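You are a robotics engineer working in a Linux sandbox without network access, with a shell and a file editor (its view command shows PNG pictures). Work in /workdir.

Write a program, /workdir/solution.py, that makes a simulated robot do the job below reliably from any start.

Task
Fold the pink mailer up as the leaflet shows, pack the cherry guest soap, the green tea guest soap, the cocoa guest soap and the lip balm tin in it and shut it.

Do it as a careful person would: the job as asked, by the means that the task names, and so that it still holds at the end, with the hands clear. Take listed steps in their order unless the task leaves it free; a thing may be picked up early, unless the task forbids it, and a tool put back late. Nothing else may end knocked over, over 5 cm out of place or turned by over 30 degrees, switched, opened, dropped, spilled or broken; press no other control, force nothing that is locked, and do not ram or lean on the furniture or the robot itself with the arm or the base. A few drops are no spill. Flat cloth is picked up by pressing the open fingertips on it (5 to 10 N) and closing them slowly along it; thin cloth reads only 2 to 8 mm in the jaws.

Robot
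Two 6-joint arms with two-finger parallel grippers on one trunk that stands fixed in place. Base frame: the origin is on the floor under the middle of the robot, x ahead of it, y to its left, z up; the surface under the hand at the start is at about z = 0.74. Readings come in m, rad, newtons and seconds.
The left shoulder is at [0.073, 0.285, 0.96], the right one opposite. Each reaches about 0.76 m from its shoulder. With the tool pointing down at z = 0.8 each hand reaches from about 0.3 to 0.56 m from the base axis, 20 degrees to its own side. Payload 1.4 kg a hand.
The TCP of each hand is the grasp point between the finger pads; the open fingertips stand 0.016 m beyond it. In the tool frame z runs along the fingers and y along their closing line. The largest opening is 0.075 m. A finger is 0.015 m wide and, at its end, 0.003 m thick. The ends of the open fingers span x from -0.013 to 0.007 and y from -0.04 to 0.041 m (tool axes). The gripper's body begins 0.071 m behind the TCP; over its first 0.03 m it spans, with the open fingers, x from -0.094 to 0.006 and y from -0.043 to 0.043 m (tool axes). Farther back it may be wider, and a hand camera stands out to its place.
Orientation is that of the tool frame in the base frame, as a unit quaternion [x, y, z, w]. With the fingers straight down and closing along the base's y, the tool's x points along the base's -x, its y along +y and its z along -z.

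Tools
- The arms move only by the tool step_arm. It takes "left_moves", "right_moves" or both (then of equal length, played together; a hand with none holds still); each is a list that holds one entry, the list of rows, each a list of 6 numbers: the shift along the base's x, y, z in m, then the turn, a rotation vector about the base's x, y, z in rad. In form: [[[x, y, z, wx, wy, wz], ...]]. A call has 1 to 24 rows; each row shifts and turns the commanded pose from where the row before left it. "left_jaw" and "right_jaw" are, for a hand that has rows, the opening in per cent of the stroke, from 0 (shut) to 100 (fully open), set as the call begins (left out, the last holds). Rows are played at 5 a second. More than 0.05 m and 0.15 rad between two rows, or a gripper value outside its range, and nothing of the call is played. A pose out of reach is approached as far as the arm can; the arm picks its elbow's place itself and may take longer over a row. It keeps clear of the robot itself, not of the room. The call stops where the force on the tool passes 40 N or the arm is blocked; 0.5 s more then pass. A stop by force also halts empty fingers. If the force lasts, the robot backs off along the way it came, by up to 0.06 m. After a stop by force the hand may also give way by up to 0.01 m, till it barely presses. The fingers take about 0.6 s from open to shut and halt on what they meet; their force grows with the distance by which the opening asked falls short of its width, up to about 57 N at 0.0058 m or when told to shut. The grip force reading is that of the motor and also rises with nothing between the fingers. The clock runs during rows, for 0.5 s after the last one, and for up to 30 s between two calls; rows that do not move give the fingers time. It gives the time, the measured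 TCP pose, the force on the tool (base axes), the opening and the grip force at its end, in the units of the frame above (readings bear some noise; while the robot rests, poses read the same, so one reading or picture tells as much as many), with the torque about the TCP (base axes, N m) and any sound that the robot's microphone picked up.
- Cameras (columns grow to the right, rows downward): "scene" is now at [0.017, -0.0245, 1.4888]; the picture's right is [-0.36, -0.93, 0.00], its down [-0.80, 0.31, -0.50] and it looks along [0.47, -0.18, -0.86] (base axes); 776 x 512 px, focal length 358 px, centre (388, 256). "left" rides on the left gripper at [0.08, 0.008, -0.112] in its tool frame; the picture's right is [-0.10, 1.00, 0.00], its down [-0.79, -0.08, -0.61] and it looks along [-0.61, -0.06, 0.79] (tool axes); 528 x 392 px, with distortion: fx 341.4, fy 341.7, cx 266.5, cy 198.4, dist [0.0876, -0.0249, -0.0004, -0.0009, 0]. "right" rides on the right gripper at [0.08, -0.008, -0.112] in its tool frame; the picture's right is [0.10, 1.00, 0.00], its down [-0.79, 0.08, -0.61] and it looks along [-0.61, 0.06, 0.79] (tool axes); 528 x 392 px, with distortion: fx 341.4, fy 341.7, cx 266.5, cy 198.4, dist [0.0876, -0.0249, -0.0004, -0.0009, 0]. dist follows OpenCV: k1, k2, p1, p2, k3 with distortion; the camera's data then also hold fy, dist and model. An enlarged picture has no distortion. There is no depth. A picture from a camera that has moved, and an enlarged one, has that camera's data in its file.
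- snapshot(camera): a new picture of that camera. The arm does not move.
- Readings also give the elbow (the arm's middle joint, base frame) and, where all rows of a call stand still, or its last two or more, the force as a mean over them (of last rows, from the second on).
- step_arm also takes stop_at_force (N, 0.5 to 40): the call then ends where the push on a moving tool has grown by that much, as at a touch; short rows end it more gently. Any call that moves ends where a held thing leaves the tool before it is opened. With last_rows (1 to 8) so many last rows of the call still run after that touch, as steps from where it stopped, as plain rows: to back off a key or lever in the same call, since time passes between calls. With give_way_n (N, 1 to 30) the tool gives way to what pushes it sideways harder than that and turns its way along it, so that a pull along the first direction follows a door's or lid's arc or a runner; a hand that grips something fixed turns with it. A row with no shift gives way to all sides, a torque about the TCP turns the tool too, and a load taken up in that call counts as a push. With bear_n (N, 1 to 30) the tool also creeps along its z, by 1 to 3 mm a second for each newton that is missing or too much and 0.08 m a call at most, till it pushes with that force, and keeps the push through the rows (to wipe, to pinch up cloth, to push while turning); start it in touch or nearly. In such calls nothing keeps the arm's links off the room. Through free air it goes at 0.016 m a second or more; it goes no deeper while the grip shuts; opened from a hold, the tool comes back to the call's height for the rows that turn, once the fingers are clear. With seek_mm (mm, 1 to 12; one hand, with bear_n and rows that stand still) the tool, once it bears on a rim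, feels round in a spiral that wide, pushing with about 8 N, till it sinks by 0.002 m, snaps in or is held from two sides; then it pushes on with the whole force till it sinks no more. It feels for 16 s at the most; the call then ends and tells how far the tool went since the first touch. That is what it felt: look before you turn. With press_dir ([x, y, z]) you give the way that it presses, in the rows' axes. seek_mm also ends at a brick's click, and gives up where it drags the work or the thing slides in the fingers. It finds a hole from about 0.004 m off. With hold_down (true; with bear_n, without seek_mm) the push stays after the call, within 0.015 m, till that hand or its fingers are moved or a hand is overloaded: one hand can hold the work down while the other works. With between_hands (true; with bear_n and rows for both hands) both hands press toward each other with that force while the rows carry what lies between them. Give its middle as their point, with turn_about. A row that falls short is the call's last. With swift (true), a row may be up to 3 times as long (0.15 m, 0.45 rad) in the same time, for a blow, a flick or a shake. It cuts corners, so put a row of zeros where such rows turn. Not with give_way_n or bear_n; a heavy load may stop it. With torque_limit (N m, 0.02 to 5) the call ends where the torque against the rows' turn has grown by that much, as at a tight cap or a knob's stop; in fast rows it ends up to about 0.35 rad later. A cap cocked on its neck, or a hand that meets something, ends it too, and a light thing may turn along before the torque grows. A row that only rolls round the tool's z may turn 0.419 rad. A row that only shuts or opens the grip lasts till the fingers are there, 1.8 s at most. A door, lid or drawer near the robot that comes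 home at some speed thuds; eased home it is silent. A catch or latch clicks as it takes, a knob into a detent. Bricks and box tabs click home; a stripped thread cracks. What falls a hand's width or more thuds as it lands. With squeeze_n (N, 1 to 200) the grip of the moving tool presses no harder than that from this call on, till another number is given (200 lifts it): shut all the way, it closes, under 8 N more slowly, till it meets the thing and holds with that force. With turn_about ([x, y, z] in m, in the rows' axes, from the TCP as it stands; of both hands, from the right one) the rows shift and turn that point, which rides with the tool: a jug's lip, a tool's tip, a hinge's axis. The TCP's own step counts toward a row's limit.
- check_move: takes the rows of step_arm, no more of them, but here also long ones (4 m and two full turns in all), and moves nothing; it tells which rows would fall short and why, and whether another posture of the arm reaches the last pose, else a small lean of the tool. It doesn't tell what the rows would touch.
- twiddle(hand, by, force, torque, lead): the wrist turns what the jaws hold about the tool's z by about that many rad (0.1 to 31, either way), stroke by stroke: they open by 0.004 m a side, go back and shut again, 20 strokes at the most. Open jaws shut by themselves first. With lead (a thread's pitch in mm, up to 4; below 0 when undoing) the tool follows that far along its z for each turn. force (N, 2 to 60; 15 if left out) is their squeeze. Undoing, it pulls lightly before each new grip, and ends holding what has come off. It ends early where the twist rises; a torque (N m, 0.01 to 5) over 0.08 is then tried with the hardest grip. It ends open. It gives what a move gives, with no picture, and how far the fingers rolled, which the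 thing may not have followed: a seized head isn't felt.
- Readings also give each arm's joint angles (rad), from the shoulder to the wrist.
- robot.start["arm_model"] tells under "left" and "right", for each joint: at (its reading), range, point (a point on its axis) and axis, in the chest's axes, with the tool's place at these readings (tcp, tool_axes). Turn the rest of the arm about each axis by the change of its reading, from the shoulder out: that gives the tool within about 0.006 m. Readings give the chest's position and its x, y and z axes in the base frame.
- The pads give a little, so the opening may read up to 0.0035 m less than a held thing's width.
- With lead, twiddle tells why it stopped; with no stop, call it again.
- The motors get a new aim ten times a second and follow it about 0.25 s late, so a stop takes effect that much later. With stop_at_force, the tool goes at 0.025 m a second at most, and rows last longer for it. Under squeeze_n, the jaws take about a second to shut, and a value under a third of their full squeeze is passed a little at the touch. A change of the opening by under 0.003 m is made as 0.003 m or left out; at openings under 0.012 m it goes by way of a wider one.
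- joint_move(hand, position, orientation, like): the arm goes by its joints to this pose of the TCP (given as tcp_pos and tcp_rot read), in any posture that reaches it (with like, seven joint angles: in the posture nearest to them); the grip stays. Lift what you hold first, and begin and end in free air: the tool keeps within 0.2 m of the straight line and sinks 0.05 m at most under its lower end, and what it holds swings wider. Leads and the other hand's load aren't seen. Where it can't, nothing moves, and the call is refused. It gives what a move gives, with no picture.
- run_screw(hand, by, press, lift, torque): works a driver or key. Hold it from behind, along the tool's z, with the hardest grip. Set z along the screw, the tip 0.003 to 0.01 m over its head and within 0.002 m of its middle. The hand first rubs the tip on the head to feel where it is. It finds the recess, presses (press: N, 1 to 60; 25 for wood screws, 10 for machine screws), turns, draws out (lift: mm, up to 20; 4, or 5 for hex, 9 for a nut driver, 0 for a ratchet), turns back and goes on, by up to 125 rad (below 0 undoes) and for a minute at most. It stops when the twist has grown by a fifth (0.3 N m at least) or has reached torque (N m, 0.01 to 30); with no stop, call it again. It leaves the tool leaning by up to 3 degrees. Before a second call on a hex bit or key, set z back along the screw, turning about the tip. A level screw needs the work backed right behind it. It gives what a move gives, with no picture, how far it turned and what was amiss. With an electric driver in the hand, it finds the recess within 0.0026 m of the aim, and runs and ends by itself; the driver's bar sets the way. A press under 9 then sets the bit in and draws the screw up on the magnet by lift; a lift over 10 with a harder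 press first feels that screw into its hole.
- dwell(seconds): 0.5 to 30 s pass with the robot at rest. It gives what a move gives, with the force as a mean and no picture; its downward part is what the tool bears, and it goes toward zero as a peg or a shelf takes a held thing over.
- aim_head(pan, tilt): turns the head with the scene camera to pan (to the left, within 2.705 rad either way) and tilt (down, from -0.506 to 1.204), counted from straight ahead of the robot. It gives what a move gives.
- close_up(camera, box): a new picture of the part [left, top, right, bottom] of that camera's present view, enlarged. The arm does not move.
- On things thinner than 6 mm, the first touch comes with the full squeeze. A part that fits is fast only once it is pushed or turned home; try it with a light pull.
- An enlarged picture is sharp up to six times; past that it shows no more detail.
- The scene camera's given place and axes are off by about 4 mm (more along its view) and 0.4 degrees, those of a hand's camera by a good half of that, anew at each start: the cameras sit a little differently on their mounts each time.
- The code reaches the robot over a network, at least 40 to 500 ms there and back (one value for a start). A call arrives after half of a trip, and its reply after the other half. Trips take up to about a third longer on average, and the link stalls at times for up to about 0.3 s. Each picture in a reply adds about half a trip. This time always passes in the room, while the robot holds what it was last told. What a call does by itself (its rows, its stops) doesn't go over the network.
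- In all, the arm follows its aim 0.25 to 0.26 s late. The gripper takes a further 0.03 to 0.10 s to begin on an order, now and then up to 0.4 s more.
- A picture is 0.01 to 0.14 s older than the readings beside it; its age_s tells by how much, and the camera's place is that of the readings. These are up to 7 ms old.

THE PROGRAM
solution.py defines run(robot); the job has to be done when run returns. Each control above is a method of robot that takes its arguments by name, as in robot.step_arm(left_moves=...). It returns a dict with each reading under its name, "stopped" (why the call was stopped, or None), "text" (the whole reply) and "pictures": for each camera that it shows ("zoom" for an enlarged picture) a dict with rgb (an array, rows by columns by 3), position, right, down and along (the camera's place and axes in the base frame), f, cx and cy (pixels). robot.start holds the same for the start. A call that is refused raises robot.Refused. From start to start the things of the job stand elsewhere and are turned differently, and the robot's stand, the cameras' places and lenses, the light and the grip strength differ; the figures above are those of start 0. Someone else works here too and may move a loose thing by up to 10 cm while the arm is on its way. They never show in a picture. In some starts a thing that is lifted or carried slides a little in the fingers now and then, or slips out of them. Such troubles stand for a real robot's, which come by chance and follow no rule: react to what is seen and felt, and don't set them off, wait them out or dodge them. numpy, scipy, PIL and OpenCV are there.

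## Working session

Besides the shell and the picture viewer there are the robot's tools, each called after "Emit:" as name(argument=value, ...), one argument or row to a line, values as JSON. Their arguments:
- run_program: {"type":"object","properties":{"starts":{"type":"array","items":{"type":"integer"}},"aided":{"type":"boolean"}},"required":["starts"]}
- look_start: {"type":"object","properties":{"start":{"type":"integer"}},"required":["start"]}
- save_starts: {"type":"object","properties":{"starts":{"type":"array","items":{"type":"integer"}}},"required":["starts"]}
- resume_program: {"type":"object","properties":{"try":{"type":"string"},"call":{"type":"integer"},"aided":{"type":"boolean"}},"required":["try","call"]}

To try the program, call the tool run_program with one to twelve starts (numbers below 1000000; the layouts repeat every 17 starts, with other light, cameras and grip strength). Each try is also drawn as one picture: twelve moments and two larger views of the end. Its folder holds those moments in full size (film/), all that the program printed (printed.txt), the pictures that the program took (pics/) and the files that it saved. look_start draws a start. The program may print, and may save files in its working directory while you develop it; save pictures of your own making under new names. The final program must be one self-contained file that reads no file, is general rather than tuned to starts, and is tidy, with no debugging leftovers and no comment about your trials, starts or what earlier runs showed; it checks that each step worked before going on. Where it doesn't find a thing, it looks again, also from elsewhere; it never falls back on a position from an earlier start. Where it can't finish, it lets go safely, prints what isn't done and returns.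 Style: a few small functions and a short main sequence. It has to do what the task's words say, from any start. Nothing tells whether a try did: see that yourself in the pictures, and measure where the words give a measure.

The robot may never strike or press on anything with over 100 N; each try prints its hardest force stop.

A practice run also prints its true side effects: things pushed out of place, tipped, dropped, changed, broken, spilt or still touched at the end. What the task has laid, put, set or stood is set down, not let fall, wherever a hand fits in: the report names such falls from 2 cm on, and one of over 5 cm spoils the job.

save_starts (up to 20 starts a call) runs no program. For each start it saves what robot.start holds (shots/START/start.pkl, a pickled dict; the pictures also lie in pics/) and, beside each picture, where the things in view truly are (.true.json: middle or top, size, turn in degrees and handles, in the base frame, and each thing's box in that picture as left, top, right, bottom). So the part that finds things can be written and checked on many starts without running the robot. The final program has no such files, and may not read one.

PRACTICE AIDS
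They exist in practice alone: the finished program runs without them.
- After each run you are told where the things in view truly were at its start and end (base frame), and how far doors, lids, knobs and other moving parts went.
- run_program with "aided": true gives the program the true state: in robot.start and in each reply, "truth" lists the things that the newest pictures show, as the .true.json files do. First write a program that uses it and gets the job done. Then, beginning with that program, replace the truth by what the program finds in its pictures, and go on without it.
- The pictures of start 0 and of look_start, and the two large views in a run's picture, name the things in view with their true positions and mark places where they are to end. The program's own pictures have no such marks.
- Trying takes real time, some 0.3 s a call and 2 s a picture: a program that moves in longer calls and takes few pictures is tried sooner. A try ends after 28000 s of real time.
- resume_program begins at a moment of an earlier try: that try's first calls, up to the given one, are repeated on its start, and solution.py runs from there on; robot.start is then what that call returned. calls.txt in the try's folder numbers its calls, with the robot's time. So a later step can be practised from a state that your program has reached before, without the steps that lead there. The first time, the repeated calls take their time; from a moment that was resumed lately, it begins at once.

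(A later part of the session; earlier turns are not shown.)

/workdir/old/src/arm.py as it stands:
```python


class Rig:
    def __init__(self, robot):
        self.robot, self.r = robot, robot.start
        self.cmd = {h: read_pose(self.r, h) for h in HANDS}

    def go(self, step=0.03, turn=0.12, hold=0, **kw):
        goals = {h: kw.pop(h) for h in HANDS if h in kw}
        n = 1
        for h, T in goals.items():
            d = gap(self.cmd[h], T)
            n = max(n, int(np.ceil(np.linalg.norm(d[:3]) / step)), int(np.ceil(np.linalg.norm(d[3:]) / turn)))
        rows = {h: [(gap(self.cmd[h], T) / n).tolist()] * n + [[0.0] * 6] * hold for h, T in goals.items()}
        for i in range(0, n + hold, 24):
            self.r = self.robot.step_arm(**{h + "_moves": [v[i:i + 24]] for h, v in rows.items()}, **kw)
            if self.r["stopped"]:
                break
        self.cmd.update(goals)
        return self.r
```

```bash
cd /workdir; cat src/a_math.py src/b_arm.py src/c_card.py
```

```text
import numpy as np
import cv2
from scipy.spatial.transform import Rotation

X, Y, Z = np.eye(3)
SIDE = {"left": 1, "right": -1}
OTHER = {"left": "right", "right": "left"}
TABLE = 740.0


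def spin(v):
    return cv2.Rodrigues(np.asarray(v, float))[0]


def rot(axis, degrees):
    return spin(np.asarray(axis, float) / np.linalg.norm(axis) * np.radians(degrees))


def turns(axis, angle):
    """Rotation matrices about a coordinate axis, for an array of angles in rad."""
    R = np.zeros(np.shape(angle) + (3, 3))
    i, j = (axis + 1) % 3, (axis + 2) % 3
    R[..., axis, axis] = 1
    R[..., i, i] = R[..., j, j] = np.cos(angle)
    R[..., j, i] = np.sin(angle)
    R[..., i, j] = -R[..., j, i]
    return R


def pose(p, R=np.eye(3)):
    T = np.zeros(np.broadcast_shapes(np.shape(p)[:-1], np.shape(R)[:-2]) + (4, 4))
    T[..., :3, :3], T[..., :3, 3], T[..., 3, 3] = R, p, 1
    return T


def inv(T):
    return pose(-T[:3, :3].T @ T[:3, 3], T[:3, :3].T)


def apply(T, p):
    return np.asarray(p, float) @ T[:3, :3].T + T[:3, 3]


def about(point, R):
    """The turn R about a point."""
    return pose(point - R @ np.asarray(point, float), R)


def gap(A, B):
    """The shift and the rotation vector that lead from one pose to another."""
    return np.r_[B[:3, 3] - A[:3, 3], Rotation.from_matrix(B[:3, :3] @ A[:3, :3].T).as_rotvec()]


def norm(v):
    return np.linalg.norm(v, axis=-1)


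# The arms. The working point of a hand is the middle between its fingertips.
DOWN = np.diag([-1.0, 1.0, -1.0])
UPPER, FORE, CRANK, WRIST = 263.93, 245.0, 60.06, 74.73
TIP, TCP = np.array([44.0, 0.0, 181.56]), pose([0, 0, -16.0])
LOW = np.array([-2.583, -1.536, 0.5, -1.536, -1.536, -2.059])
HIGH = np.array([3.019, 2.059, 3.054, 1.536, 1.536, 2.059])
STIFFNESS = np.array([80, 80, 80, 10, 10, 10]) * 1000.0
FRICTION = np.radians([0.3, 0.8, 0.5, 0.5, 0.4, 0.3])
SHELF = np.array([[-1000, -520, 840], [190, 520, 895]])

# Spheres that cover an arm: link (6 hand, 3 wrist, 2 forearm), x, y, z, radius, and whether it rides on a finger.
# Those with a y have a twin on the other side.
BALLS = [(6, 0, 1, -5, 5, 1), (6, -1, 2, -15, 7, 1), (6, -4, 2, -26, 9, 1), (6, -17, 2, -26, 6, 1), (6, -3, 3, -42, 9, 1),
         (6, -16, 3, -42, 9, 1), (6, -30, 3, -40, 7, 1), (6, -4, 6, -60, 11, 1), (6, -24, 6, -60, 11, 1),
         (6, -46, 6, -58, 10, 1), (6, -6, 10, -80, 13, 1), (6, -35, 10, -78, 13, 1), (6, -62, 10, -76, 13, 1),
         (6, -85, 12, -79, 13, 1), (6, -10, 30, -100, 15, 0), (6, -44, 30, -100, 15, 0), (6, -82, 30, -101, 15, 0),
         (6, -10, 0, -100, 15, 0), (6, -84, 0, -111, 20, 0), (6, -44, 0, -134, 31, 0), (6, -45, 0, -177, 33, 0),
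         (6, 84, 0, -137, 20, 0), (6, 45, 0, -140, 10, 0), (6, 10, 0, -140, 10, 0),
         (3, -73, 0, 78, 30, 0), (3, -71, 0, 51, 30, 0), (3, -5, 0, 4, 49, 0),
         (2, -60, 0, 195, 38, 0), (2, -60, 0, 135, 37, 0), (2, -60, 0, 75, 40, 0)]
BALLS = np.array(BALLS + [(k, x, -y, z, r, -f) for k, x, y, z, r, f in BALLS if y], float)
RADII = BALLS[:, 4]
AT_TIP = (BALLS[:, 0] == 6) & (BALLS[:, 3] > -30)


def shoulder(hand):
    return np.array([60.0, 300.0 * SIDE[hand], 960.0])


def chain(hand, q):
    """The frames of the six joints and of the fingertips, for an array of joint angles."""
    s = SIDE[hand]
    steps = ((shoulder(hand), 2, -s), (20 * X, 1, 1), (UPPER * Z, 1, 1), ([-CRANK, 0, FORE], 1, 1),
             (WRIST * Z, 0, -s), (0 * Z, 2, -s))
    frames = [np.eye(4)]
    for k, (link, axis, sign) in enumerate(steps):
        frames.append(frames[-1] @ pose(link, turns(axis, sign * q[..., k])))
    return frames[1:] + [frames[-1] @ pose(TIP)]


def joints(hand, T):
    """The joint angles for an array of fingertip poses; out of reach, the elbow's angle falls under its range."""
    s, R = SIDE[hand], T[..., :3, :3]
    w = T[..., :3, 3] - R @ TIP - shoulder(hand)
    yaw = np.arctan2(w[..., 1], w[..., 0])
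    R = turns(2, -yaw) @ R
    pitch = np.arctan2(R[..., 0, 2], R[..., 2, 2]) % (2 * np.pi)
    R = turns(1, -pitch) @ R
    r, z = norm(w[..., :2]) - 20 - WRIST * np.sin(pitch), w[..., 2] - WRIST * np.cos(pitch)
    fore = np.hypot(FORE, CRANK)
    c = (r * r + z * z - UPPER ** 2 - fore ** 2) / (2 * UPPER * fore)
    bend = np.arccos(np.clip(c, -1, 1))
    q2 = np.arctan2(r, z) - np.arctan2(fore * np.sin(bend), UPPER + fore * np.cos(bend))
    q3 = bend + np.arctan2(CRANK, FORE) - np.maximum(c - 1, 0) * 10
    return np.stack([-s * yaw, q2, q3, pitch - q2 - q3, -s * np.arctan2(-R[..., 1, 2], R[..., 2, 2]),
                     -s * np.arctan2(-R[..., 0, 1], R[..., 0, 0])], -1)


def jacobian(hand, q, point=(0, 0, 0)):
    """How a point of the hand shifts (three columns) and the hand turns (three more) with each joint."""
    frames, s = chain(hand, q), SIDE[hand]
    axes = np.array([F[:3, :3] @ a for F, a in zip(frames, (-s * Z, Y, Y, Y, -s * X, -s * Z))])
    return np.c_[np.cross(axes, apply(frames[6], point) - np.array(frames)[:6, :3, 3]), axes]


def spheres(hand, q, opening):
    frames, local = chain(hand, q), BALLS[:, 1:4] + np.outer(BALLS[:, 5], Y) * opening / 2
    centres = np.zeros(q.shape[:-1] + (len(BALLS), 3), np.float32)
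    for k in (2, 3, 6):
        on = BALLS[:, 0] == k
        centres[..., on, :] = local[on] @ np.swapaxes(frames[k][..., :3, :3], -1, -2) + frames[k][..., None, :3, 3]
    return centres


def shelf_gap(centres):
    return (norm(np.maximum(0, np.maximum(SHELF[0] - centres, centres - SHELF[1]))) - RADII).min(-1)


def arm_gap(a, b):
    d = (a * a).sum(-1)[..., :, None] + (b * b).sum(-1)[..., None, :] - 2 * a @ np.swapaxes(b, -1, -2)
    return (np.sqrt(np.maximum(d, 0)) - RADII[:, None] - RADII).min((-1, -2))


class Arm:
    """One arm: its joints as read and as commanded, and the errors between what is read and what is true."""

    def __init__(self, hand, reply):
        self.hand, self.errors = hand, np.zeros(17)
        self.read(reply)
        self.aim = self.q

    def read(self, reply):
        R = Rotation.from_quat(reply[self.hand + "_tcp_rot"]).as_matrix()
        self.tcp = pose(np.array(reply[self.hand + "_tcp_pos"]) * 1000, R)
        self.q = joints(self.hand, self.tcp @ inv(TCP))
        self.opening = max(reply[self.hand + "_width"] * 1000, 0)

    def stand(self, errors=None):
        e = self.errors if errors is None else errors
        return pose(e[12:15]) @ about(shoulder(self.hand), spin([e[15], e[16], 0]))

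    def tip(self, q=None, errors=None):
        e = self.errors if errors is None else errors
        return self.stand(e) @ chain(self.hand, (self.q if q is None else q) + e[:6])[6]

    def solve(self, T):
        return joints(self.hand, inv(self.stand()) @ T) - self.errors[:6]

    def balls(self, q, opening):
        return apply(self.stand(), spheres(self.hand, q + self.errors[:6], opening))

    def leaning(self, q, force, point=(0, 0, 0), torque=(0, 0, 0)):
        """The command that makes the soft joints rest at q while the hand pushes with this force."""
        return q + jacobian(self.hand, q, point) @ np.r_[force, torque] / STIFFNESS

    def push(self):
        """The force with which the fingertips push, from how far the joints trail their command."""
        J = jacobian(self.hand, self.q)[:, :3]
        return np.linalg.lstsq(J / (STIFFNESS * FRICTION)[:, None], (self.aim - self.q) / FRICTION, rcond=None)[0]


# The mailer as a flat drawing: x toward the lid, y to the left, from the middle of its floor.
# A panel is given by its parent, a point on its crease, the axis about which it folds up, and its outline.
CARD = 3.0
EAR = [(67.3, 100), (67.3, 156.8), (70.5, 160), (109.8, 160), (122.7, 137), (125.5, 100)]
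PANELS = {
    "base": (None, None, None, [(-64, -103.2), (-64, 103.2), (64, 103.2), (64, -103.2)]),
    "front": ("base", (-64, 0), Y, [(-64, -101.3), (-127, -101.3), (-127, -10.3), (-121.5, -9), (-118, -5.5), (-116.5, 0),
                                    (-118, 5.5), (-121.5, 9), (-127, 10.3), (-127, 101.3), (-64, 101.3)]),
    "back": ("base", (64, 0), -Y, [(64, -101.3), (64, 101.3), (127.3, 101.3), (127.3, -101.3)]),
    "lid": ("back", (127.3, 0), -Y, [(127.3, -93.7), (127.3, 93.7), (252, 93.7), (252, -93.7)]),
    "tuck": ("lid", (251, 0), -Y, [(251, -88.3), (251, 88.3), (288, 88.3), (296, 86.7), (303, 82), (307.8, 75), (309.5, 67),
                                   (309.5, -67), (307.8, -75), (303, -82), (296, -86.7), (288, -88.3)]),
}
for _h, _s in SIDE.items():
    for _name, _parent, _v, _shape in (
            ("front ear", "front", 99.8, [(-u, v) for u, v in EAR]),
            ("back ear", "back", 99.8, EAR),
            ("outer", "base", 103.2, [(-64.2, 103.2), (-65.3, 110), (-65.3, 167.6), (65.3, 167.6), (65.3, 110), (64.2, 103.2)]),
            ("top", _h + " outer", 166.4, [(-61.3, 166.4), (-61.2, 173.1), (61.2, 173.1), (61.3, 166.4)]),
            ("inner", _h + " top", 173.1, [(-61.2, 173.1), (-58.2, 234.5), (58.2, 234.5), (61.2, 173.1)]),
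            ("wing", "lid", 91.4, [(129.8, 91.4), (131, 102), (135.5, 111), (143, 120), (153, 129), (166, 138), (182, 147),
                                   (226.2, 147), (246, 91.4)])):
        PANELS[f"{_h} {_name}"] = (_parent, (0, _s * _v), _s * X, [(u, _s * v) for u, v in _shape])
SLOTS = [[(a * 20.5, b * 95), (a * 20.5, b * 99.5), (a * 47, b * 99.5), (a * 47, b * 95)] for a in (1, -1) for b in (1, -1)]


def frames(M, angles):
    """Where each panel's part of the flat drawing lies, with the floor at M and the creases at these angles."""
    out = {}
    for name, (parent, at, axis, _) in PANELS.items():
        out[name] = out[parent] @ about([*at, CARD / 2], rot(axis, angles.get(name, 0.0))) if parent else M
    return out


def prism(outline, low, high):
    """The bounding planes (rows of normal and offset) of a convex prism: always eight sides, then its two faces."""
    hull = cv2.approxPolyDP(cv2.convexHull(np.float32(outline), clockwise=False), 2.0, True)[:, 0].astype(float)
    d = np.roll(hull, -1, 0) - hull
    n = np.c_[d[:, 1], -d[:, 0]] / norm(d)[:, None]
    sides = np.c_[n, np.zeros(len(n)), -(n @ np.array(outline).T).max(1)]
    return np.r_[sides[np.arange(8) % len(sides)], [[0, 0, -1, low], [0, 0, 1, -high]]]


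PRISMS = {name: prism(panel[3], 0, CARD) for name, panel in PANELS.items()}


def solid_gap(centres, radii, planes):
    """The least distance between the spheres and the prisms."""
    planes = np.float32(planes).transpose(1, 0, 2)
    d = planes[..., :3] @ np.float32(centres).reshape(-1, 3).T + planes[..., 3:]
    d = np.hypot(np.maximum(d[:8].max(0), 0), np.maximum(d[8:].max(0), 0)).min(0)
    return (d.reshape(centres.shape[:-1]) - radii).min(-1)
```

```bash
cd /workdir; cat src/e_rig.py dev.py
```

```text
class Trouble(Exception):
    pass


def tool(yaw, lean=0, toward=0):
    """Fingers down, turned by yaw, then leaned to point toward that azimuth (degrees)."""
    return rot(rot(Z, toward) @ -Y, lean) @ rot(Z, yaw) @ DOWN


ANY_WAY = np.array([tool(yaw, lean, toward) for lean in range(0, 91, 10) for toward in range(0, 360 if lean else 1, 20)
                    for yaw in range(0, 360, 15)])
MARGINS = np.array([6, 10, 8, 6, 12])


class Rig:
    """The robot with what is known of its surroundings, and the ways to move among them."""

    def __init__(self, robot):
        self.robot, self.reply = robot, robot.start
        self.arms = {hand: Arm(hand, robot.start) for hand in SIDE}
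        self.M, self.angles, self.clutter = None, {}, {}
        self.random = np.random.default_rng(0)

    def solids(self, angles={}, skip=()):
        parts = frames(angles.get("floor", self.M), {**self.angles, **angles}) if self.M is not None else {}
        return [PRISMS[name] @ inv(T) for name, T in parts.items() if name not in skip] + \
               [planes for name, planes in self.clutter.items() if name not in skip]

    def room(self, hand, q, opening, angles={}, skip=(), other=True, touching=True):
        """For joint angles: the slack to the joints' ends (degrees) and the gaps to shelf, table, things and other arm."""
        arm, mate = self.arms[hand], self.arms[OTHER[hand]]
        read, true = spheres(hand, q, opening), arm.balls(q, opening)
        use = ~AT_TIP if touching else RADII > 0
        gaps = [np.degrees(np.minimum(q - LOW, HIGH - q).min(-1)), np.minimum(shelf_gap(read), shelf_gap(true) + 5),
                (true[..., 2] - RADII)[..., use].min(-1) - TABLE, np.full(q.shape[:-1], 99.0), np.full(q.shape[:-1], 99.0)]
        if solids := self.solids(angles, skip):
            gaps[3] = solid_gap(true[..., use, :], RADII[use], solids)
        if other:
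            gaps[4] = np.minimum(arm_gap(read, spheres(mate.hand, mate.aim, mate.opening)),
                                 arm_gap(true, mate.balls(mate.q, mate.opening)) + 5)
        return np.stack(gaps, -1)

    def play(self, paths, step=30.0, turn=0.12, rest=0, **options):
        """Leads each given hand through its list of joint angles; returns whether all went as told."""
        rows = {}
        for hand, path in paths.items():
            arm, poses = self.arms[hand], []
            for a, b in zip([arm.aim] + list(path), path):
                fine = chain(hand, np.linspace(a, b, 9))[6] @ TCP
                d = np.array([gap(A, B) for A, B in zip(fine, fine[1:])])
                count = int(8 * max(norm(d[:, :3]).max() / step, norm(d[:, 3:]).max() / turn)) + 1
                poses += list(chain(hand, np.linspace(a, b, count + 1)[1:])[6] @ TCP)
            poses = [chain(hand, arm.aim)[6] @ TCP] + poses
            rows[hand] = [(gap(A, B) * [0.001, 0.001, 0.001, 1, 1, 1]).tolist() for A, B in zip(poses, poses[1:])]
            arm.aim = path[-1]
        count = max(map(len, rows.values())) + rest
        for i in range(0, count, 24):
            moves = {hand + "_moves": [(r + [[0.0] * 6] * count)[i:min(i + 24, count)]] for hand, r in rows.items()}
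            self.reply = self.robot.step_arm(**moves, **options)
            for arm in self.arms.values():
                arm.read(self.reply)
            if self.reply["stopped"] or any("out of reach" in key for key in self.reply):
                for arm in self.arms.values():
                    arm.aim = arm.q
                return False
        return True

    def go(self, hand, *path, jaw=None, **options):
        if jaw is not None:
            options[hand + "_jaw"] = float(np.clip(jaw / 0.75, 0, 100))
        return self.play({hand: path or [self.arms[hand].aim]}, **options)

    def route(self, hand, goal, opening, skip=()):
        """A clear way through joint space, by growing a tree from either end and then cutting corners."""
        start = self.arms[hand].aim
        ends = self.room(hand, np.array([start, goal]), opening, skip=skip, touching=False)
        weights = np.array([4, 4, 3, 2, 2, 1])

        def clear(a, b):
            q = np.linspace(a, b, int(norm((b - a) * weights) / 0.1) + 2)
            need = MARGINS * [1, 1.5, 3, 3, 2]
            for end, at in zip(ends, (start, goal)):
                need = np.minimum(need, end - 1 + 12 * norm((q - at) * weights)[:, None])
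            return (self.room(hand, q, opening, skip=skip, touching=False) >= need).all()

        trees, way = [[[start]], [[goal]]], [start, goal] if clear(start, goal) else None
        for k in range(600):
            if way:
                break
            mine, theirs = trees[k % 2], trees[1 - k % 2]
            to = np.clip(start + self.random.random() * (goal - start) + self.random.normal(0, 0.2 + k / 600, 6), LOW, HIGH)
            branch = min(mine, key=lambda b: norm((b[-1] - to) * weights))
            to = branch[-1] + (to - branch[-1]) * min(1, self.random.uniform(0.3, 1.5) / norm((to - branch[-1]) * weights))
            if clear(branch[-1], to):
                mine.append(branch + [to])
                near = min(theirs, key=lambda b: norm((b[-1] - to) * weights))
                if clear(to, near[-1]):
                    way = (mine[-1] + near[::-1])[::1 - 2 * (k % 2)]
        if not way:
            return None
        short = [0]
        while short[-1] < len(way) - 1:
            i = short[-1]
            short.append(next(j for j in range(len(way) - 1, i, -1) if j == i + 1 or clear(way[i], way[j])))
        return [way[i] for i in short[1:]]

    def travel(self, hand, goal, jaw=None, skip=()):
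        opening = self.arms[hand].opening
        way = self.route(hand, goal, opening if jaw is None else max(jaw, opening), skip)
        if way is None or not self.go(hand, *way, jaw=jaw):
            raise Trouble(f"the {hand} hand finds no clear way")
import glob,pickle,os,copy,time
for _f in sorted(glob.glob('/workdir/src/*.py')): exec(compile(open(_f).read(),_f,'exec'))
np.set_printoptions(precision=1,suppress=True,linewidth=200)
NM={'F':'front','B':'back','LID':'lid','T':'tuck','lo':'left outer','lt':'left top','li':'left inner','ro':'right outer','rt':'right top','ri':'right inner','lfe':'left front ear','rfe':'right front ear','lbe':'left back ear','rbe':'right back ear','lw':'left wing','rw':'right wing'}
SN={v:k for k,v in NM.items()}
def tname(n):
    n=n[12:].replace(' wall','').replace('lid wing','wing'); return 'tuck' if 'tuck' in n else n
def sn(a): return np.sin(np.radians(a))
def cs(a): return np.cos(np.radians(a))
def long(a): return {NM.get(k,k):v for k,v in a.items()}
class Spy:
    def __init__(s,robot,n): s.robot,s.n,s.start,s.Refused=robot,n,robot.start,robot.Refused
    def __getattr__(s,k):
        def f(**kw):
            s.n+=1
            return getattr(s.robot,k)(**kw)
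        return f
class Dev(Rig):
    def __init__(s,robot,start,resume=None):
        Rig.__init__(s,Spy(robot,resume[1] if resume else 0)); s.log=open('log.txt','w'); s.states={}; s.last=None
        cal=pickle.load(open(f'/workdir/cal_{start}.pkl','rb'))
        for h in SIDE: e=cal[h][:17].copy(); e[12:15]*=1e3; s.arms[h].errors=e
        if resume:
            st=pickle.load(open(f'/workdir/runs/{resume[0]}/states.pkl','rb')); s.states={k:v for k,v in st.items() if k<=resume[1]}
            arms,s.M,s.cam,s.angles,s.clutter=copy.deepcopy(s.states[max(s.states)])
            for h in SIDE: s.arms[h].__dict__.update(arms[h])
        else: s.cam={k:v for k,v in robot.start['pictures']['scene'].items() if k!='rgb'}
        s.truth(robot.start)
    def truth(s,r):
        s.seen={}
        for t in r.get('truth') or []:
            if t['name']=='pink mailer':
                s.mt=(t['centre'],t['yaw'],t['tilt'])
                if not getattr(s,'frozen',0) and t['tilt']<3: s.M=pose([*np.array(t['centre'][:2])*1e3,740],rot(Z,t['yaw']+90))
            elif 'now' in t: s.seen[tname(t['name'])]=t['now']
            elif 'board' in t['name']: s.clutter[t['name']]=prism([(-40,-100),(40,-100),(40,100),(-40,100)],0,26)@inv(pose([*np.array(t['centre'][:2])*1e3,740],rot(Z,t['yaw'])))
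        s.changed={k:v for k,v in s.seen.items() if abs(v-s.angles.get(k,0))>.4}
        s.angles.update(s.changed)
    def at(s,h): return (inv(s.M)@s.arms[h].tip())[:3,3]
    def note(s,tag='',hands=()):
        o=f"{s.robot.n} {tag} "+' '.join(f"{h[0]}{s.at(h)} P{s.arms[h].push()@s.M[:3,:3]}"+(f" w{s.arms[h].opening:.1f}/{s.reply[h+'_finger_force']:.0f}" if s.arms[h].opening>1 else '') for h in hands)
        o+=' '+' '.join(f'{SN.get(k,k)}={v:g}' for k,v in s.changed.items())
        if s.last!=getattr(s,'mt',None): o+=f' M{s.mt}'; s.last=s.mt
        if hands:
            if s.reply['stopped']: o+=f" STOP {s.reply['stopped'][:260]}"
            for k,v in s.reply.items():
                if 'sound' in k or 'micro' in k or 'reach' in k or 'heard' in k: o+=f' [{k}: {v}]'
        print(o,file=s.log,flush=True)
        s.states[s.robot.n]=copy.deepcopy(({h:vars(a) for h,a in s.arms.items()},s.M,s.cam,s.angles,s.clutter)); pickle.dump(s.states,open('states.pkl','wb'))
    def play(s,paths,tag='',**kw):
        ok=Rig.play(s,paths,**kw); s.truth(s.reply); s.note(tag,list(paths))
        if any('out of reach' in k for k in s.reply): raise Exception('reach')
        return ok
    def q(s,h,p,R): return s.arms[h].solve(s.M@pose(p,R))
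    def mv(s,h,p,R,tag='',F=(0,0,0),**kw):
        return s.go(h,s.arms[h].leaning(s.q(h,p,R),s.M[:3,:3]@F),tag=tag,**kw)
    def fly(s,h,p,R,jaw=None): s.travel(h,s.q(h,p,R),jaw)
    def press(s,h,F,tag='press',q=None,**kw):
        a=s.arms[h]; s.go(h,a.leaning(a.q if q is None else q,s.M[:3,:3]@F),tag=tag,**kw)
    def servo(s,h,p,R,tag='',n=1,cap=12,**kw):
        a=s.arms[h]
        for i in range(n):
            s.go(h,s.q(h,p,R)+(a.aim-a.q)*(1 if i else .9),tag=tag,**kw)
            if norm(a.push())>cap: return False
            if norm(s.at(h)-p)<1.5: break
        return True
    def hold(s,h,p,R,N=20,jaw=0,up=30):
        s.fly(h,(*p,up),R,jaw); s.mv(h,(*p,6),R); s.mv(h,(*p,0),R,F=[0,0,-5]); s.press(h,[0,0,-N])
    def look(s,p=(0,0,30),half=130):
        c=s.cam; q=(apply(s.M,p)-np.array(c['position'])*1e3)@np.array([c['right'],c['down'],c['along']]).T; x,y=q[:2]/q[2]*c['f']+[c['cx'],c['cy']]; k=half/q[2]*c['f']
        s.truth(s.robot.close_up(camera='scene',box=[int(max(x-1.5*k,0)),int(max(y-k,0)),int(min(x+1.5*k,776)),int(min(y+k,512))])); s.note('look')
    def snap(s,c='scene'): s.truth(s.robot.snapshot(camera=c)); s.note('snap')
    def pt(s,name,p,**kw): return apply(frames(np.eye(4),{**s.angles,**long(kw)})[NM.get(name,name)],p)
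    def pick(s,h,keys,pref=None,opening=0,other=True,skip=(),cands=None):
        "keys: (tip, angles[, turn])"
        R=ANY_WAY if cands is None else np.array(cands)
        sc=np.zeros(len(R)) if pref is None else pref(R)
        idx=np.nonzero(sc>-50)[0]; m=np.full((len(idx),5),999.)
        for k in keys:
            P=k[0](R[idx]) if callable(k[0]) else k[0]
            m=np.minimum(m,s.room(h,s.q(h,P,(k[2] if len(k)>2 else np.eye(3))@R[idx]),opening,long(k[1]),[NM.get(k,k) for k in skip],other))
        v=np.minimum(m/[12,25,15,12,30],1).min(1)*10+sc[idx]+np.minimum(m/[30,50,30,30,60],1).sum(1)*.3
        i=v.argmax(); B=R[idx[i]]
        print('   pick',h,f'lean {np.degrees(np.arccos(-B[2,2])):.0f} toward {np.degrees(np.arctan2(B[1,2],B[0,2])):.0f} x-az {np.degrees(np.arctan2(B[1,0],B[0,0])):.0f}',m[i],file=s.log,flush=True)
        return B
    def pinch(s,h,A,d,R0,tilt,w=63,N=22,S=12,look=False,slide=8):
        "A: tip place of inner finger (2d), d: unit direction toward the edge"
        d=np.array([*d,0.]); ax=np.cross(d,Z); A=np.array([*A,3.]); arm=s.arms[h]
        def at(a,w,dz=0): Rt=rot(ax,a); return A+Rt@d*w/2+[0,0,dz],Rt@R0
        s.fly(h,*at(-2.5,w,30),jaw=75); s.servo(h,*at(-2.5,w,10),n=3)
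        s.mv(h,*at(-2.5,w,0),F=[0,0,-6]); s.mv(h,*at(-2.5,w,0),F=[0,0,-N])
        s.go(h,jaw=w-slide,rest=3,squeeze_n=200); s.go(h,jaw=0,rest=4,squeeze_n=S)
        w2=arm.opening; A=A+d*(w-w2-2); side=np.sign(R0[:,1]@d)
        for a in np.linspace(0,tilt,4)[1:]:
            s.go(h,arm.leaning(s.q(h,*at(a,w2+2)),[0,0,-N],[0,-side*w2/2,0],s.M[:3,:3]@ax*150),tag=f'tilt{a:.0f}',turn=.1)
        if look: s.look(at(0,w)[0],90)
        s.mv(h,*at(tilt,w2,3),'open',jaw=75,rest=2); 
        p,R=at(tilt,w2,10); s.mv(h,p-R[:,2]*25,R,'off')
TWO=[rot(Z,y)@rot(Y,l)@DOWN for y in range(0,360,15) for l in range(-50,51,10)]

def drag(s,h,P,R,goal,N=8):
    s.hold(h,P,R,N=N,jaw=75); a=s.arms[h]; T=a.tip(); D=goal@inv(s.M); d=gap(s.M,goal); way=[]
    for f in np.linspace(0,1,5)[1:]:
        Mi=pose(s.M[:3,3]+f*d[:3],spin(f*d[3:])@s.M[:3,:3]); way.append(a.leaning(a.solve(Mi@inv(s.M)@T),np.r_[d[:2]/norm(d[:2])*N*.45*(f<1),-N]))
    s.go(h,*way,tag='drag',step=15)
def arc(s,h,hold,R,panel,P,angs,Rad,T,N,ff=.5,tag='',off=np.zeros(3),**kw):
    a=s.arms[h]; b=s.arms[OTHER[h]]; name=NM.get(panel,panel); par,at,ax,_=PANELS[name]; A=[];B=[]
    for an,r,t in zip(angs,np.broadcast_to(Rad,len(angs)),np.broadcast_to(T,len(angs))):
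        p=s.pt(panel,P,**{panel:an}); c=s.pt(par,[*at,1.5]); w=frames(np.eye(4),s.angles)[par][:3,:3]@ax
        rad=p-c; rad-=w*(rad@w); rad/=norm(rad); F=s.M[:3,:3]@(-r*rad+t*np.cross(w,rad))
        A.append(a.leaning(s.q(h,p+off,R),F,R.T@-off)); B.append(b.leaning(hold,[*(-ff*F[:2]),-N]))
    return s.play({h:A,OTHER[h]:B},tag=tag or f'arc{angs[-1]}',**kw)
Dev.drag=drag; Dev.arc=arc

def pinch(s,h,E,d,R0,tilt,N,S,Rp,L=63,M=250,steps=(10,20,30,38),inset=8):
    "E: point on the edge (2d), d: outward unit direction"
    d=np.array([*d,0.]); ax=np.cross(d,Z); arm=s.arms[h]; side=np.sign(R0[:,1]@d); W=s.M[:3,:3]; name=None
    A=np.array([*E,3.])-d*(L+inset)
    def at(a,w,dz=0): Rt=rot(ax,a); return A+Rt@d*w/2+[0,0,dz],Rt@R0
    s.fly(h,*at(-2.5,75,25),jaw=75); s.servo(h,*at(-2.5,75,9),n=3)
    s.go(h,arm.leaning(s.q(h,*at(-2.5,75)),[0,0,-6],[0,-side*18,0]))
    w=L+inset
    s.go(h,arm.leaning(s.q(h,*at(-2.5,w)),[0,0,-N],[0,-side*24,0]),arm.leaning(s.q(h,*at(-2.5,w)),[0,0,-N]-W@d*Rp,[0,-side*30,0]),rest=1)
    s.go(h,jaw=0,rest=5,squeeze_n=S,tag=f'N{N} S{S} R{Rp}')
    for a in steps:
        s.go(h,arm.leaning(s.q(h,*at(a,w)),[0,0,-N]-W@d*Rp,[0,-side*w/2,0],W@ax*M*min(1,a/25)),tag=f'tilt{a:.0f}',turn=.06)
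        if arm.opening<40: break
    s.go(h,s.q(h,*at(a,w,3)),jaw=75,rest=1); p,R=at(a,w,10); s.mv(h,p-R[:,2]*20,R,'off')
Dev.pinch=pinch

HOLDS=np.array([tool(y,l,t) for l in range(0,51,10) for t in range(0,360 if l else 1,20) for y in range(0,360,30)])
def lean_many(h,q,F):
    fr=chain(h,q); sg=SIDE[h]
    J=np.stack([np.cross(f[:,:3,:3]@ax,fr[6][:,:3,3]-f[:,:3,3]) for f,ax in zip(fr,(-sg*Z,Y,Y,Y,-sg*X,-sg*Z))],1)
    return J@np.array(F,float)/STIFFNESS
def holder(s,h,spots,keys,N=15,skip=(),opening=0):
    "keys: (q of the other arm, its opening, angles)"
    a=s.arms[h]; b=s.arms[OTHER[h]]; t0=time.time()
    P=np.array([(*p[:2],3.) for p in spots]); cost=np.repeat([p[2] if len(p)>2 else 0 for p in spots],len(HOLDS))
    T=pose(P[:,None],HOLDS[None]).reshape(-1,4,4); q=a.solve(s.M@T)
    dq=lean_many(h,q,[0,0,-N]); lag=abs(dq[:,3:5]).max(1)
    ok=(np.minimum(q-LOW,HIGH-q).min(1)>.12)&(np.minimum(q+dq-LOW,HIGH-q-dq).min(1)>.08)&(lag<.135); T,q,dq,lag,cost=T[ok],q[ok],dq[ok],lag[ok],cost[ok]
    m=np.full((len(q),5),999.); B=a.balls(q,opening); C=spheres(h,q+dq,opening)
    for qo,op,ang in keys:
        m=np.minimum(m,s.room(h,q,opening,long(ang),skip,False)); m[:,4]=np.minimum(m[:,4],np.minimum(arm_gap(B,b.balls(qo,op))+5,arm_gap(C,spheres(b.hand,qo,op))))
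    v=np.minimum(m/[15,25,12,10,35],1).min(1)*10+np.minimum(m/[30,50,30,30,60],1).sum(1)*.3-lag*5-cost
    i=v.argmax(); R=T[i,:3,:3]
    print('   holder',h,T[i,:2,3],f'lean {np.degrees(np.arccos(-R[2,2])):.0f} toward {np.degrees(np.arctan2(R[1,2],R[0,2])):.0f} lag {lag[i]:.2f}',m[i],f'{time.time()-t0:.1f}s',file=s.log,flush=True)
    return T[i,:2,3],R
def hold(s,h,p,R,N=15,jaw=0,up=25):
    a=s.arms[h]; s.fly(h,(*p,up),R,jaw); s.go(h,s.q(h,(*p,9),R)+(a.aim-a.q)*.5)
    s.go(h,a.leaning(s.q(h,(*p,2),R),[0,0,-4]),step=4,turn=.02); s.press(h,[0,0,-N],step=8,turn=.06); return a.q
Dev.holder=holder; Dev.hold=hold

class Walk:
    def __init__(k,g,h,E,d,R0,w=40):
        k.g,k.h,k.E,k.d,k.R0,k.w=g,h,np.array([*E,1.]),np.array([*d,0.]),R0,w; side=np.sign(R0[:,1]@k.d)
        k.S=np.array([6,side*w/2,0]); k.L=np.array([-6,side*w/2,0]); k.ax=np.cross(k.d,Z)
    def ori(k,psi,gam,lam): R0=k.R0; return rot(k.ax,-lam)@rot(np.cross(R0[:,0],Z),-gam)@rot(np.cross(R0[:,0],-k.d),-psi)@R0
    def q(k,p,R,pt): return k.g.q(k.h,p-R@pt,R)
    def step(k,p,R,F,tag,pt,hq=None,N=15,**kw):
        g=k.g; arm=g.arms[k.h]; F=g.M[:3,:3]@np.array(F,float); P={k.h:[arm.leaning(k.q(p,R,pt),F,pt)]}
        if hq is not None: P[OTHER[k.h]]=[g.arms[OTHER[k.h]].leaning(hq,[*(-.4*F[:2]),-N])]
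        g.play(P,tag=tag,**{'step':6,'turn':.08,**kw})
        T=inv(g.M)@arm.tip(); print('      S',apply(T,k.S),'L',apply(T,k.L),file=g.log)
    def run(k,Rad=4,lift=10,lam=32,hq=None,N=15,gam=25):
        g,h,E,d,L=k.g,k.h,k.E,k.d,k.L; arm=g.arms[h]; R=k.ori(7,0,6)
        g.servo(h,E+d*8+[0,0,10]-R@L,R,n=2)
        g.go(h,arm.leaning(k.q(E+d*6-Z,R,L),[0,0,-3],L),step=4,turn=.02)
        k.step(E-Z,R,-d*Rad-2*Z,'butt',L,hq,N,rest=1)
        k.step(E+lift*Z,R,-d*Rad+.5*Z,'lift',L,hq,N)
        k.step(E+lift*Z,k.ori(7,gam,6),-d*Rad+.5*Z,'roll',L,hq,N)
        k.step(E+(lift-3)*Z,k.ori(0,gam,lam),-d*Rad+.5*Z,'lean',L,hq,N)

class Fake:
    Refused=Exception
    def __init__(s,n):
        s.start=pickle.load(open(f'/workdir/shots/{n}/start.pkl','rb'))
        import json; j=json.load(open(f'/workdir/shots/{n}/pics/000_scene.true.json')); s.start['truth']=j if isinstance(j,list) else j.get('things',j)
def offline(n):
    import sys; os.makedirs('/tmp/off',exist_ok=True); os.chdir('/tmp/off')
    g=Dev(Fake(n),14); g.log=sys.stdout
    for a in g.arms.values(): a.errors[:]=0
    return g

def trial(k,hq,N,Rad=5,lift=8,psi=7,gam=25,lam0=6,lam=30,psi2=-3,sg=1,turn=.14,pre=0):
    "sg=1: L leads and S drops; -1: S leads and L drops"
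    g,h,E,d=k.g,k.h,k.E,k.d; arm=g.arms[h]; o=g.arms[OTHER[h]]; A,B=(k.L,k.S)[::sg]; W=g.M[:3,:3]
    ori=lambda p,ga,l:k.ori(sg*p,sg*ga,l)
    lean=lambda p,R,F,pt:arm.leaning(k.q(p,R,pt),W@np.array(F,float),pt)
    R=ori(psi,pre,lam0); log=g.log; g.log=open('detail.txt','a')
    g.go(h,k.q(E+d*10+10*Z,R,A))
    g.go(h,lean(E+d*7-Z,R,[0,0,-3],A),step=4,turn=.02)
    H=o.leaning(hq,[*(.4*Rad*(W@d)[:2]),-N])
    g.play({h:[lean(E-Z,R,-d*Rad-2*Z,A)],o.hand:[H]},step=8,turn=.06); z0=apply(inv(g.M)@arm.tip(),A)
    F=-d*Rad+.5*Z; top=E+lift*Z
    way=[lean(top,R,F+3*Z,A),lean(top,ori(psi,gam,lam0),F+2*Z,A),lean(top,ori(psi2,gam,lam),F*.6+2*Z,A)]
    g.go(h,*way,turn=turn); b1=g.angles.get('back',0); p1=apply(inv(g.M)@arm.tip(),B)
    g.go(h,lean(E+2*Z,ori(psi2,gam,lam),-d*3,B),step=10); b2=g.angles.get('back',0); p2=apply(inv(g.M)@arm.tip(),B)
    g.go(h,k.q(E+d*20+8*Z,ori(psi2,gam,lam),B))
    g.log=log; print(f'R{Rad} lift{lift} psi{psi} gam{gam} lam0={lam0} sg{sg} pre{pre}: butt',z0,'walk',b1,p1,'under',b2,p2,'rest',g.angles.get('back',0),g.angles.get('front',0),g.mt,file=log,flush=True)

def pinch2(s,h,E,d,R0,N,S,L=60,inset=7,M=70,steps=(10,25,40,55),fly=True):
    d=np.array([*d,0.]); ax=np.cross(d,Z); arm=s.arms[h]; side=np.sign(R0[:,1]@d); W=s.M[:3,:3]
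    A=np.array([*E,3.])-d*(L+inset); w=L+inset
    def at(a,w,dz=0): Rt=rot(ax,a); return A+Rt@d*w/2+[0,0,dz],Rt@R0
    if fly: s.fly(h,*at(-2.5,75,25),jaw=75)
    s.servo(h,*at(-2.5,75,9),n=2)
    s.go(h,arm.leaning(s.q(h,*at(-2.5,75,-1)),[0,0,-5]),step=4,turn=.02)
    s.go(h,arm.leaning(s.q(h,*at(-2.5,75)),[0,0,-N],[0,-side*24,0]),step=8,turn=.06)
    s.go(h,arm.leaning(s.q(h,*at(-2.5,w)),[0,0,-N],[0,-side*24,0]),jaw=0,rest=6,squeeze_n=S,tag=f'N{N} S{S}')
    for a in steps:
        r=L*np.array([cs(a),sn(a)])+[inset,0]; t=np.degrees(np.arctan2(r[1],r[0]))
        s.go(h,arm.leaning(s.q(h,*at(t,norm(r))),[0,0,-N],[0,-side*w/2,0],W@ax*M*min(1,a/25)),tag=f'tilt{a:.0f}',turn=.08)
        if arm.opening<40: break
    s.go(h,s.q(h,*at(t,w,3)),jaw=75,rest=1,squeeze_n=200); p,R=at(t,w,10); s.mv(h,p-R[:,2]*30,R,'off')
Dev.pinch2=pinch2

def cam(k,hq,N,Rad=3,psi=8,gam=30,lam0=9,lam=32,psi2=-3,sg=1,turn=.08,Fz=2,pan='back',lift=0):
    g,h,E,d=k.g,k.h,k.E*[1,1,0],k.d; arm=g.arms[h]; o=g.arms[OTHER[h]]; A,B=(k.L,k.S)[::sg]; W=g.M[:3,:3]
    ori=lambda p,ga,l:k.ori(sg*p,sg*ga,l)
    lean=lambda p,R,F,pt:arm.leaning(k.q(p,R,pt),W@np.array(F,float),pt)
    R=ori(psi,0,lam0); log=g.log; g.log=open('detail.txt','a')
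    g.go(h,k.q(E+d*14+8*Z,R,A),jaw=k.w)
    g.go(h,lean(E+d*9-Z,R,[0,0,-3],A),step=5,turn=.03)
    H=o.leaning(hq,[*(.4*Rad*(W@d)[:2]),-N]); F=-d*(Rad+.4*Fz)-Fz*Z
    g.play({h:[lean(E-Z,R,F,A)],o.hand:[H]},step=8,turn=.06); T=inv(g.M)@arm.tip(); z0=apply(T,A); P=apply(T,B)
    st=lambda:f"{g.angles.get(pan,0):.1f}/{g.angles.get('front' if pan=='back' else pan.replace('outer','inner'),0):.1f}"
    up=lift*Z
    way=[lean(P+up,R,F*[1,1,-.5],B)] if lift else []
    way+=[lean(P+up,ori(psi,gam*.7,lam0),F,B),lean(P+up,ori(psi2,gam,lam),F,B)]
    g.go(h,*way,turn=turn); b1=st(); p1=apply(inv(g.M)@arm.tip(),B)
    g.go(h,lean(E-d*6,ori(psi2,gam,lam+8),-d*3.5-Z,B),step=8); b2=st(); p2=apply(inv(g.M)@arm.tip(),B)
    g.go(h,k.q(E+d*15+6*Z,ori(psi2,gam,lam-10),B))
    r=st()
    g.go(h,k.q(E-d*12+25*Z,ori(0,0,15),B)); g.go(h,lean(E-d*12+Z,ori(0,0,15),[0,0,-4],B),step=8); g.go(h,k.q(E+25*Z,ori(0,0,15),B))
    g.log=log; print(f'R{Rad} psi{psi} gam{gam} lam0={lam0} sg{sg} lift{lift} turn{turn}: butt',z0,'cam',b1,p1,'up',b2,p2,'rest',r,'flat',st(),file=log,flush=True)

def enter(k,hq,N,Rad=5.5,psi=8,gam=28,lam0=9,lam=34,sg=1,lam2=40):
    g,h,E,d=k.g,k.h,k.E*[1,1,0],k.d; arm=g.arms[h]; o=g.arms[OTHER[h]]; A,B=(k.L,k.S)[::sg]; W=g.M[:3,:3]
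    ori=lambda p,ga,l:k.ori(sg*p,sg*ga,l)
    lean=lambda p,R,F,pt:arm.leaning(k.q(p,R,pt),W@np.array(F,float),pt)
    R=ori(psi,0,lam0)
    g.travel(h,k.q(E+d*12+25*Z,R,A),jaw=75); g.go(h,k.q(E+d*12+8*Z,R,A)+(arm.aim-arm.q)*.5)
    g.go(h,lean(E+d*9-Z,R,[0,0,-3],A),step=5,turn=.03)
    H=o.leaning(hq,[*(.4*Rad*(W@d)[:2]),-N]); F=-d*(Rad+.8)-2*Z
    g.play({h:[lean(E-Z,R,F,A)],o.hand:[H]},step=8,turn=.06,tag='butt'); P=apply(inv(g.M)@arm.tip(),B)
    g.go(h,lean(P,ori(psi,gam*.7,lam0),F,B),lean(P,ori(-3,gam,lam),F,B),lean(P,ori(0,gam,lam2),F*.8,B),turn=.11,tag='cam')
def swung(p,b,f): return apply(about([64,0,1.5],rot(Y,b))@frames(np.eye(4),{'front':f})['front'],p)
def park(g,h,**kw): g.travel(h,joints(h,pose([330,330*SIDE[h],920],tool(0))),**kw)
def leave(g,h,up=30,**kw):
    a=g.arms[h]; g.go(h,a.q,a.solve(pose(up*Z)@a.tip()),tag='leave',**kw)

def part(g,name,st): st=long(st); return frames(st.get('floor',g.M),{**g.angles,**st})[NM.get(name,name)]
def carry(g,h,name,G,states,F=(0,0,0),T=(0,0,0),pt=(0,0,0)):
    a=g.arms[h]; W=g.M[:3,:3]
    return [a.leaning(a.solve(part(g,name,st)@G),W@np.array(F,float),pt,W@np.array(T,float)) for st in states]
def tipped(M,b,at=-64): return M@about([at,0,0],rot(Y,b))
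def rolled(M,b,at): return M@about([0,at,0],rot(X,b))
def grip(p,ang,flip):
    "hand pose in the flat drawing: pointing along azimuth ang in the card's plane"
    z=rot(Z,ang)@X; y=Z*flip; return pose([*p,1.5],np.c_[np.cross(y,z),y,z])

GOOD=np.array([14,25,12,10,30.])
def worry(m): 
    x=np.maximum(1-m/GOOD,0); return (x*x*8+x*2).sum(-1)+np.maximum(1-m/(2.5*GOOD),0).sum(-1)*.3
FING=np.array([(x,y*s_,z) for z,xs,y in ((0,(-6,6),3),(-10,(-14,6),4),(-20,(-23,6),5.5),(-30,(-31,6),7),(-42,(-41,6),11)) for x in xs for s_ in (1,-1)],float)
def key(g,panel,P,st,also=(),cost=None,back=0,Rs=ANY_WAY,face=-1):
    "the closed fingers under a panel"
    T=part(g,panel,st); W=g.M[:3,:3]; R=W@Rs; Rl=T[:3,:3].T@R; pts=np.array([*P,0])+FING@Rl.transpose(0,2,1)
    ins=np.min([(pts[...,:2]@PRISMS[NM.get(n,n)][:8,:2].T+PRISMS[NM.get(n,n)][:8,3]).max(-1) for n in (panel,*also)],0)<2
    t=np.where(ins,-face*pts[...,2],-99).max(1)+back
    tip=np.c_[np.tile(P,(len(R),1)),face*t+(3 if face>0 else 0)]
    c=np.where(-face*Rl[:,2,2]>-.72,0,np.inf)+t/40+(0 if cost is None else cost(Rs))
    return dict(T=pose(apply(T,tip),R),c=c,st=long(st),n=-face*T[:3,2])
def sweep(g,h,keys,opening=0,other=False,skip=(),K=150,wd=1.5):
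    a=g.arms[h]; best=None; t0=time.time()
    for k in keys:
        q=a.solve(k['T']); ok=(np.minimum(q-LOW,HIGH-q).min(1)>.08)&np.isfinite(k['c']); q=q[ok]; idx=np.nonzero(ok)[0]
        m=g.room(h,q,k.get('w',opening),k['st'],[NM.get(n,n) for n in k.get('skip',skip)],other); c=worry(m)+k['c'][ok]
        if best is not None:
            D=(q*q).sum(1)[:,None]+(pq*pq).sum(1)-2*q@pq.T; D=D*wd+best; frm=D.argmin(1); c=c+D.min(1)
        else: frm=np.zeros(len(q),int)
        top=np.argsort(c)[:K*4]; best,pq=c[top],q[top]; k.update(q=pq,frm=frm[top],m=m[top],idx=idx[top])
    i=0; out=[]
    for k in keys[::-1]:
        R=g.M[:3,:3].T@k['T'][k['idx'][i],:3,:3]; out.append((k['q'][i],f"lean {np.degrees(np.arccos(-R[2,2])):.0f} to {np.degrees(np.arctan2(R[1,2],R[0,2])):.0f} x{np.degrees(np.arctan2(R[1,0],R[0,0])):.0f} {k['m'][i]}")); i=k['frm'][i]
    print(f'   sweep {h} cost {best[0]:.1f} {time.time()-t0:.1f}s',*['\n       '+o[1] for o in out[::-1]],file=g.log,flush=True)
    return [o[0] for o in out[::-1]],best[0]
def back_keys(g,h,B0):
    s=SIDE[h]; wn=h+' wing'; ks=[key(g,'lid',(195,s*175),{'B':B0},(wn,),back=0)]
    ks=[key(g,'lid',(195,s*v),{'B':B,'LID':L},(wn,),back=bk) for B,L,v,bk in ((B0,0,125,8),(B0+12,6,115,0),(50,13,108,0),(72,13,98,0),(92,13,85,0),(108,13,78,0))]
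    return ks

def ear_keys(g,h,end,st={}):
    s=SIDE[h]; n=f'{h} {end} ear'; sg=1 if end=='back' else -1
    return [key(g,n,(sg*(64+hh),s*(99.8+r)),{**st,n:e},back=bk) for e,hh,r,bk in ((0,32,44,9),(0,32,44,0),(35,34,44,0),(70,36,42,0),(105,36,40,0))]
def ear_keys(g,h,end,st={}):
    s=SIDE[h]; n=f'{h} {end} ear'; sg=1 if end=='back' else -1; B0=g.angles['back']; e0=g.angles.get(n,0)
    return [key(g,n,(sg*(64+hh),s*(99.8+r)),{**st,n:e,**({'B':B} if sg>0 else {})},back=bk) for e,hh,r,bk,B in ((e0,28,44,10,B0),(e0,28,44,0,B0),(25,24,44,0,88),(55,24,44,0,92),(85,28,42,0,90),(120,30,40,0,85))]
def side_R(g,h,lam,pitch,yaw=0): return rot(X,-SIDE[h]*lam)@rot(Y,-pitch)@tool(yaw)
def flap(h,a,b1,b2=None): return {h+' outer':a,h+' top':b1,h+' inner':b1 if b2 is None else b2}
```

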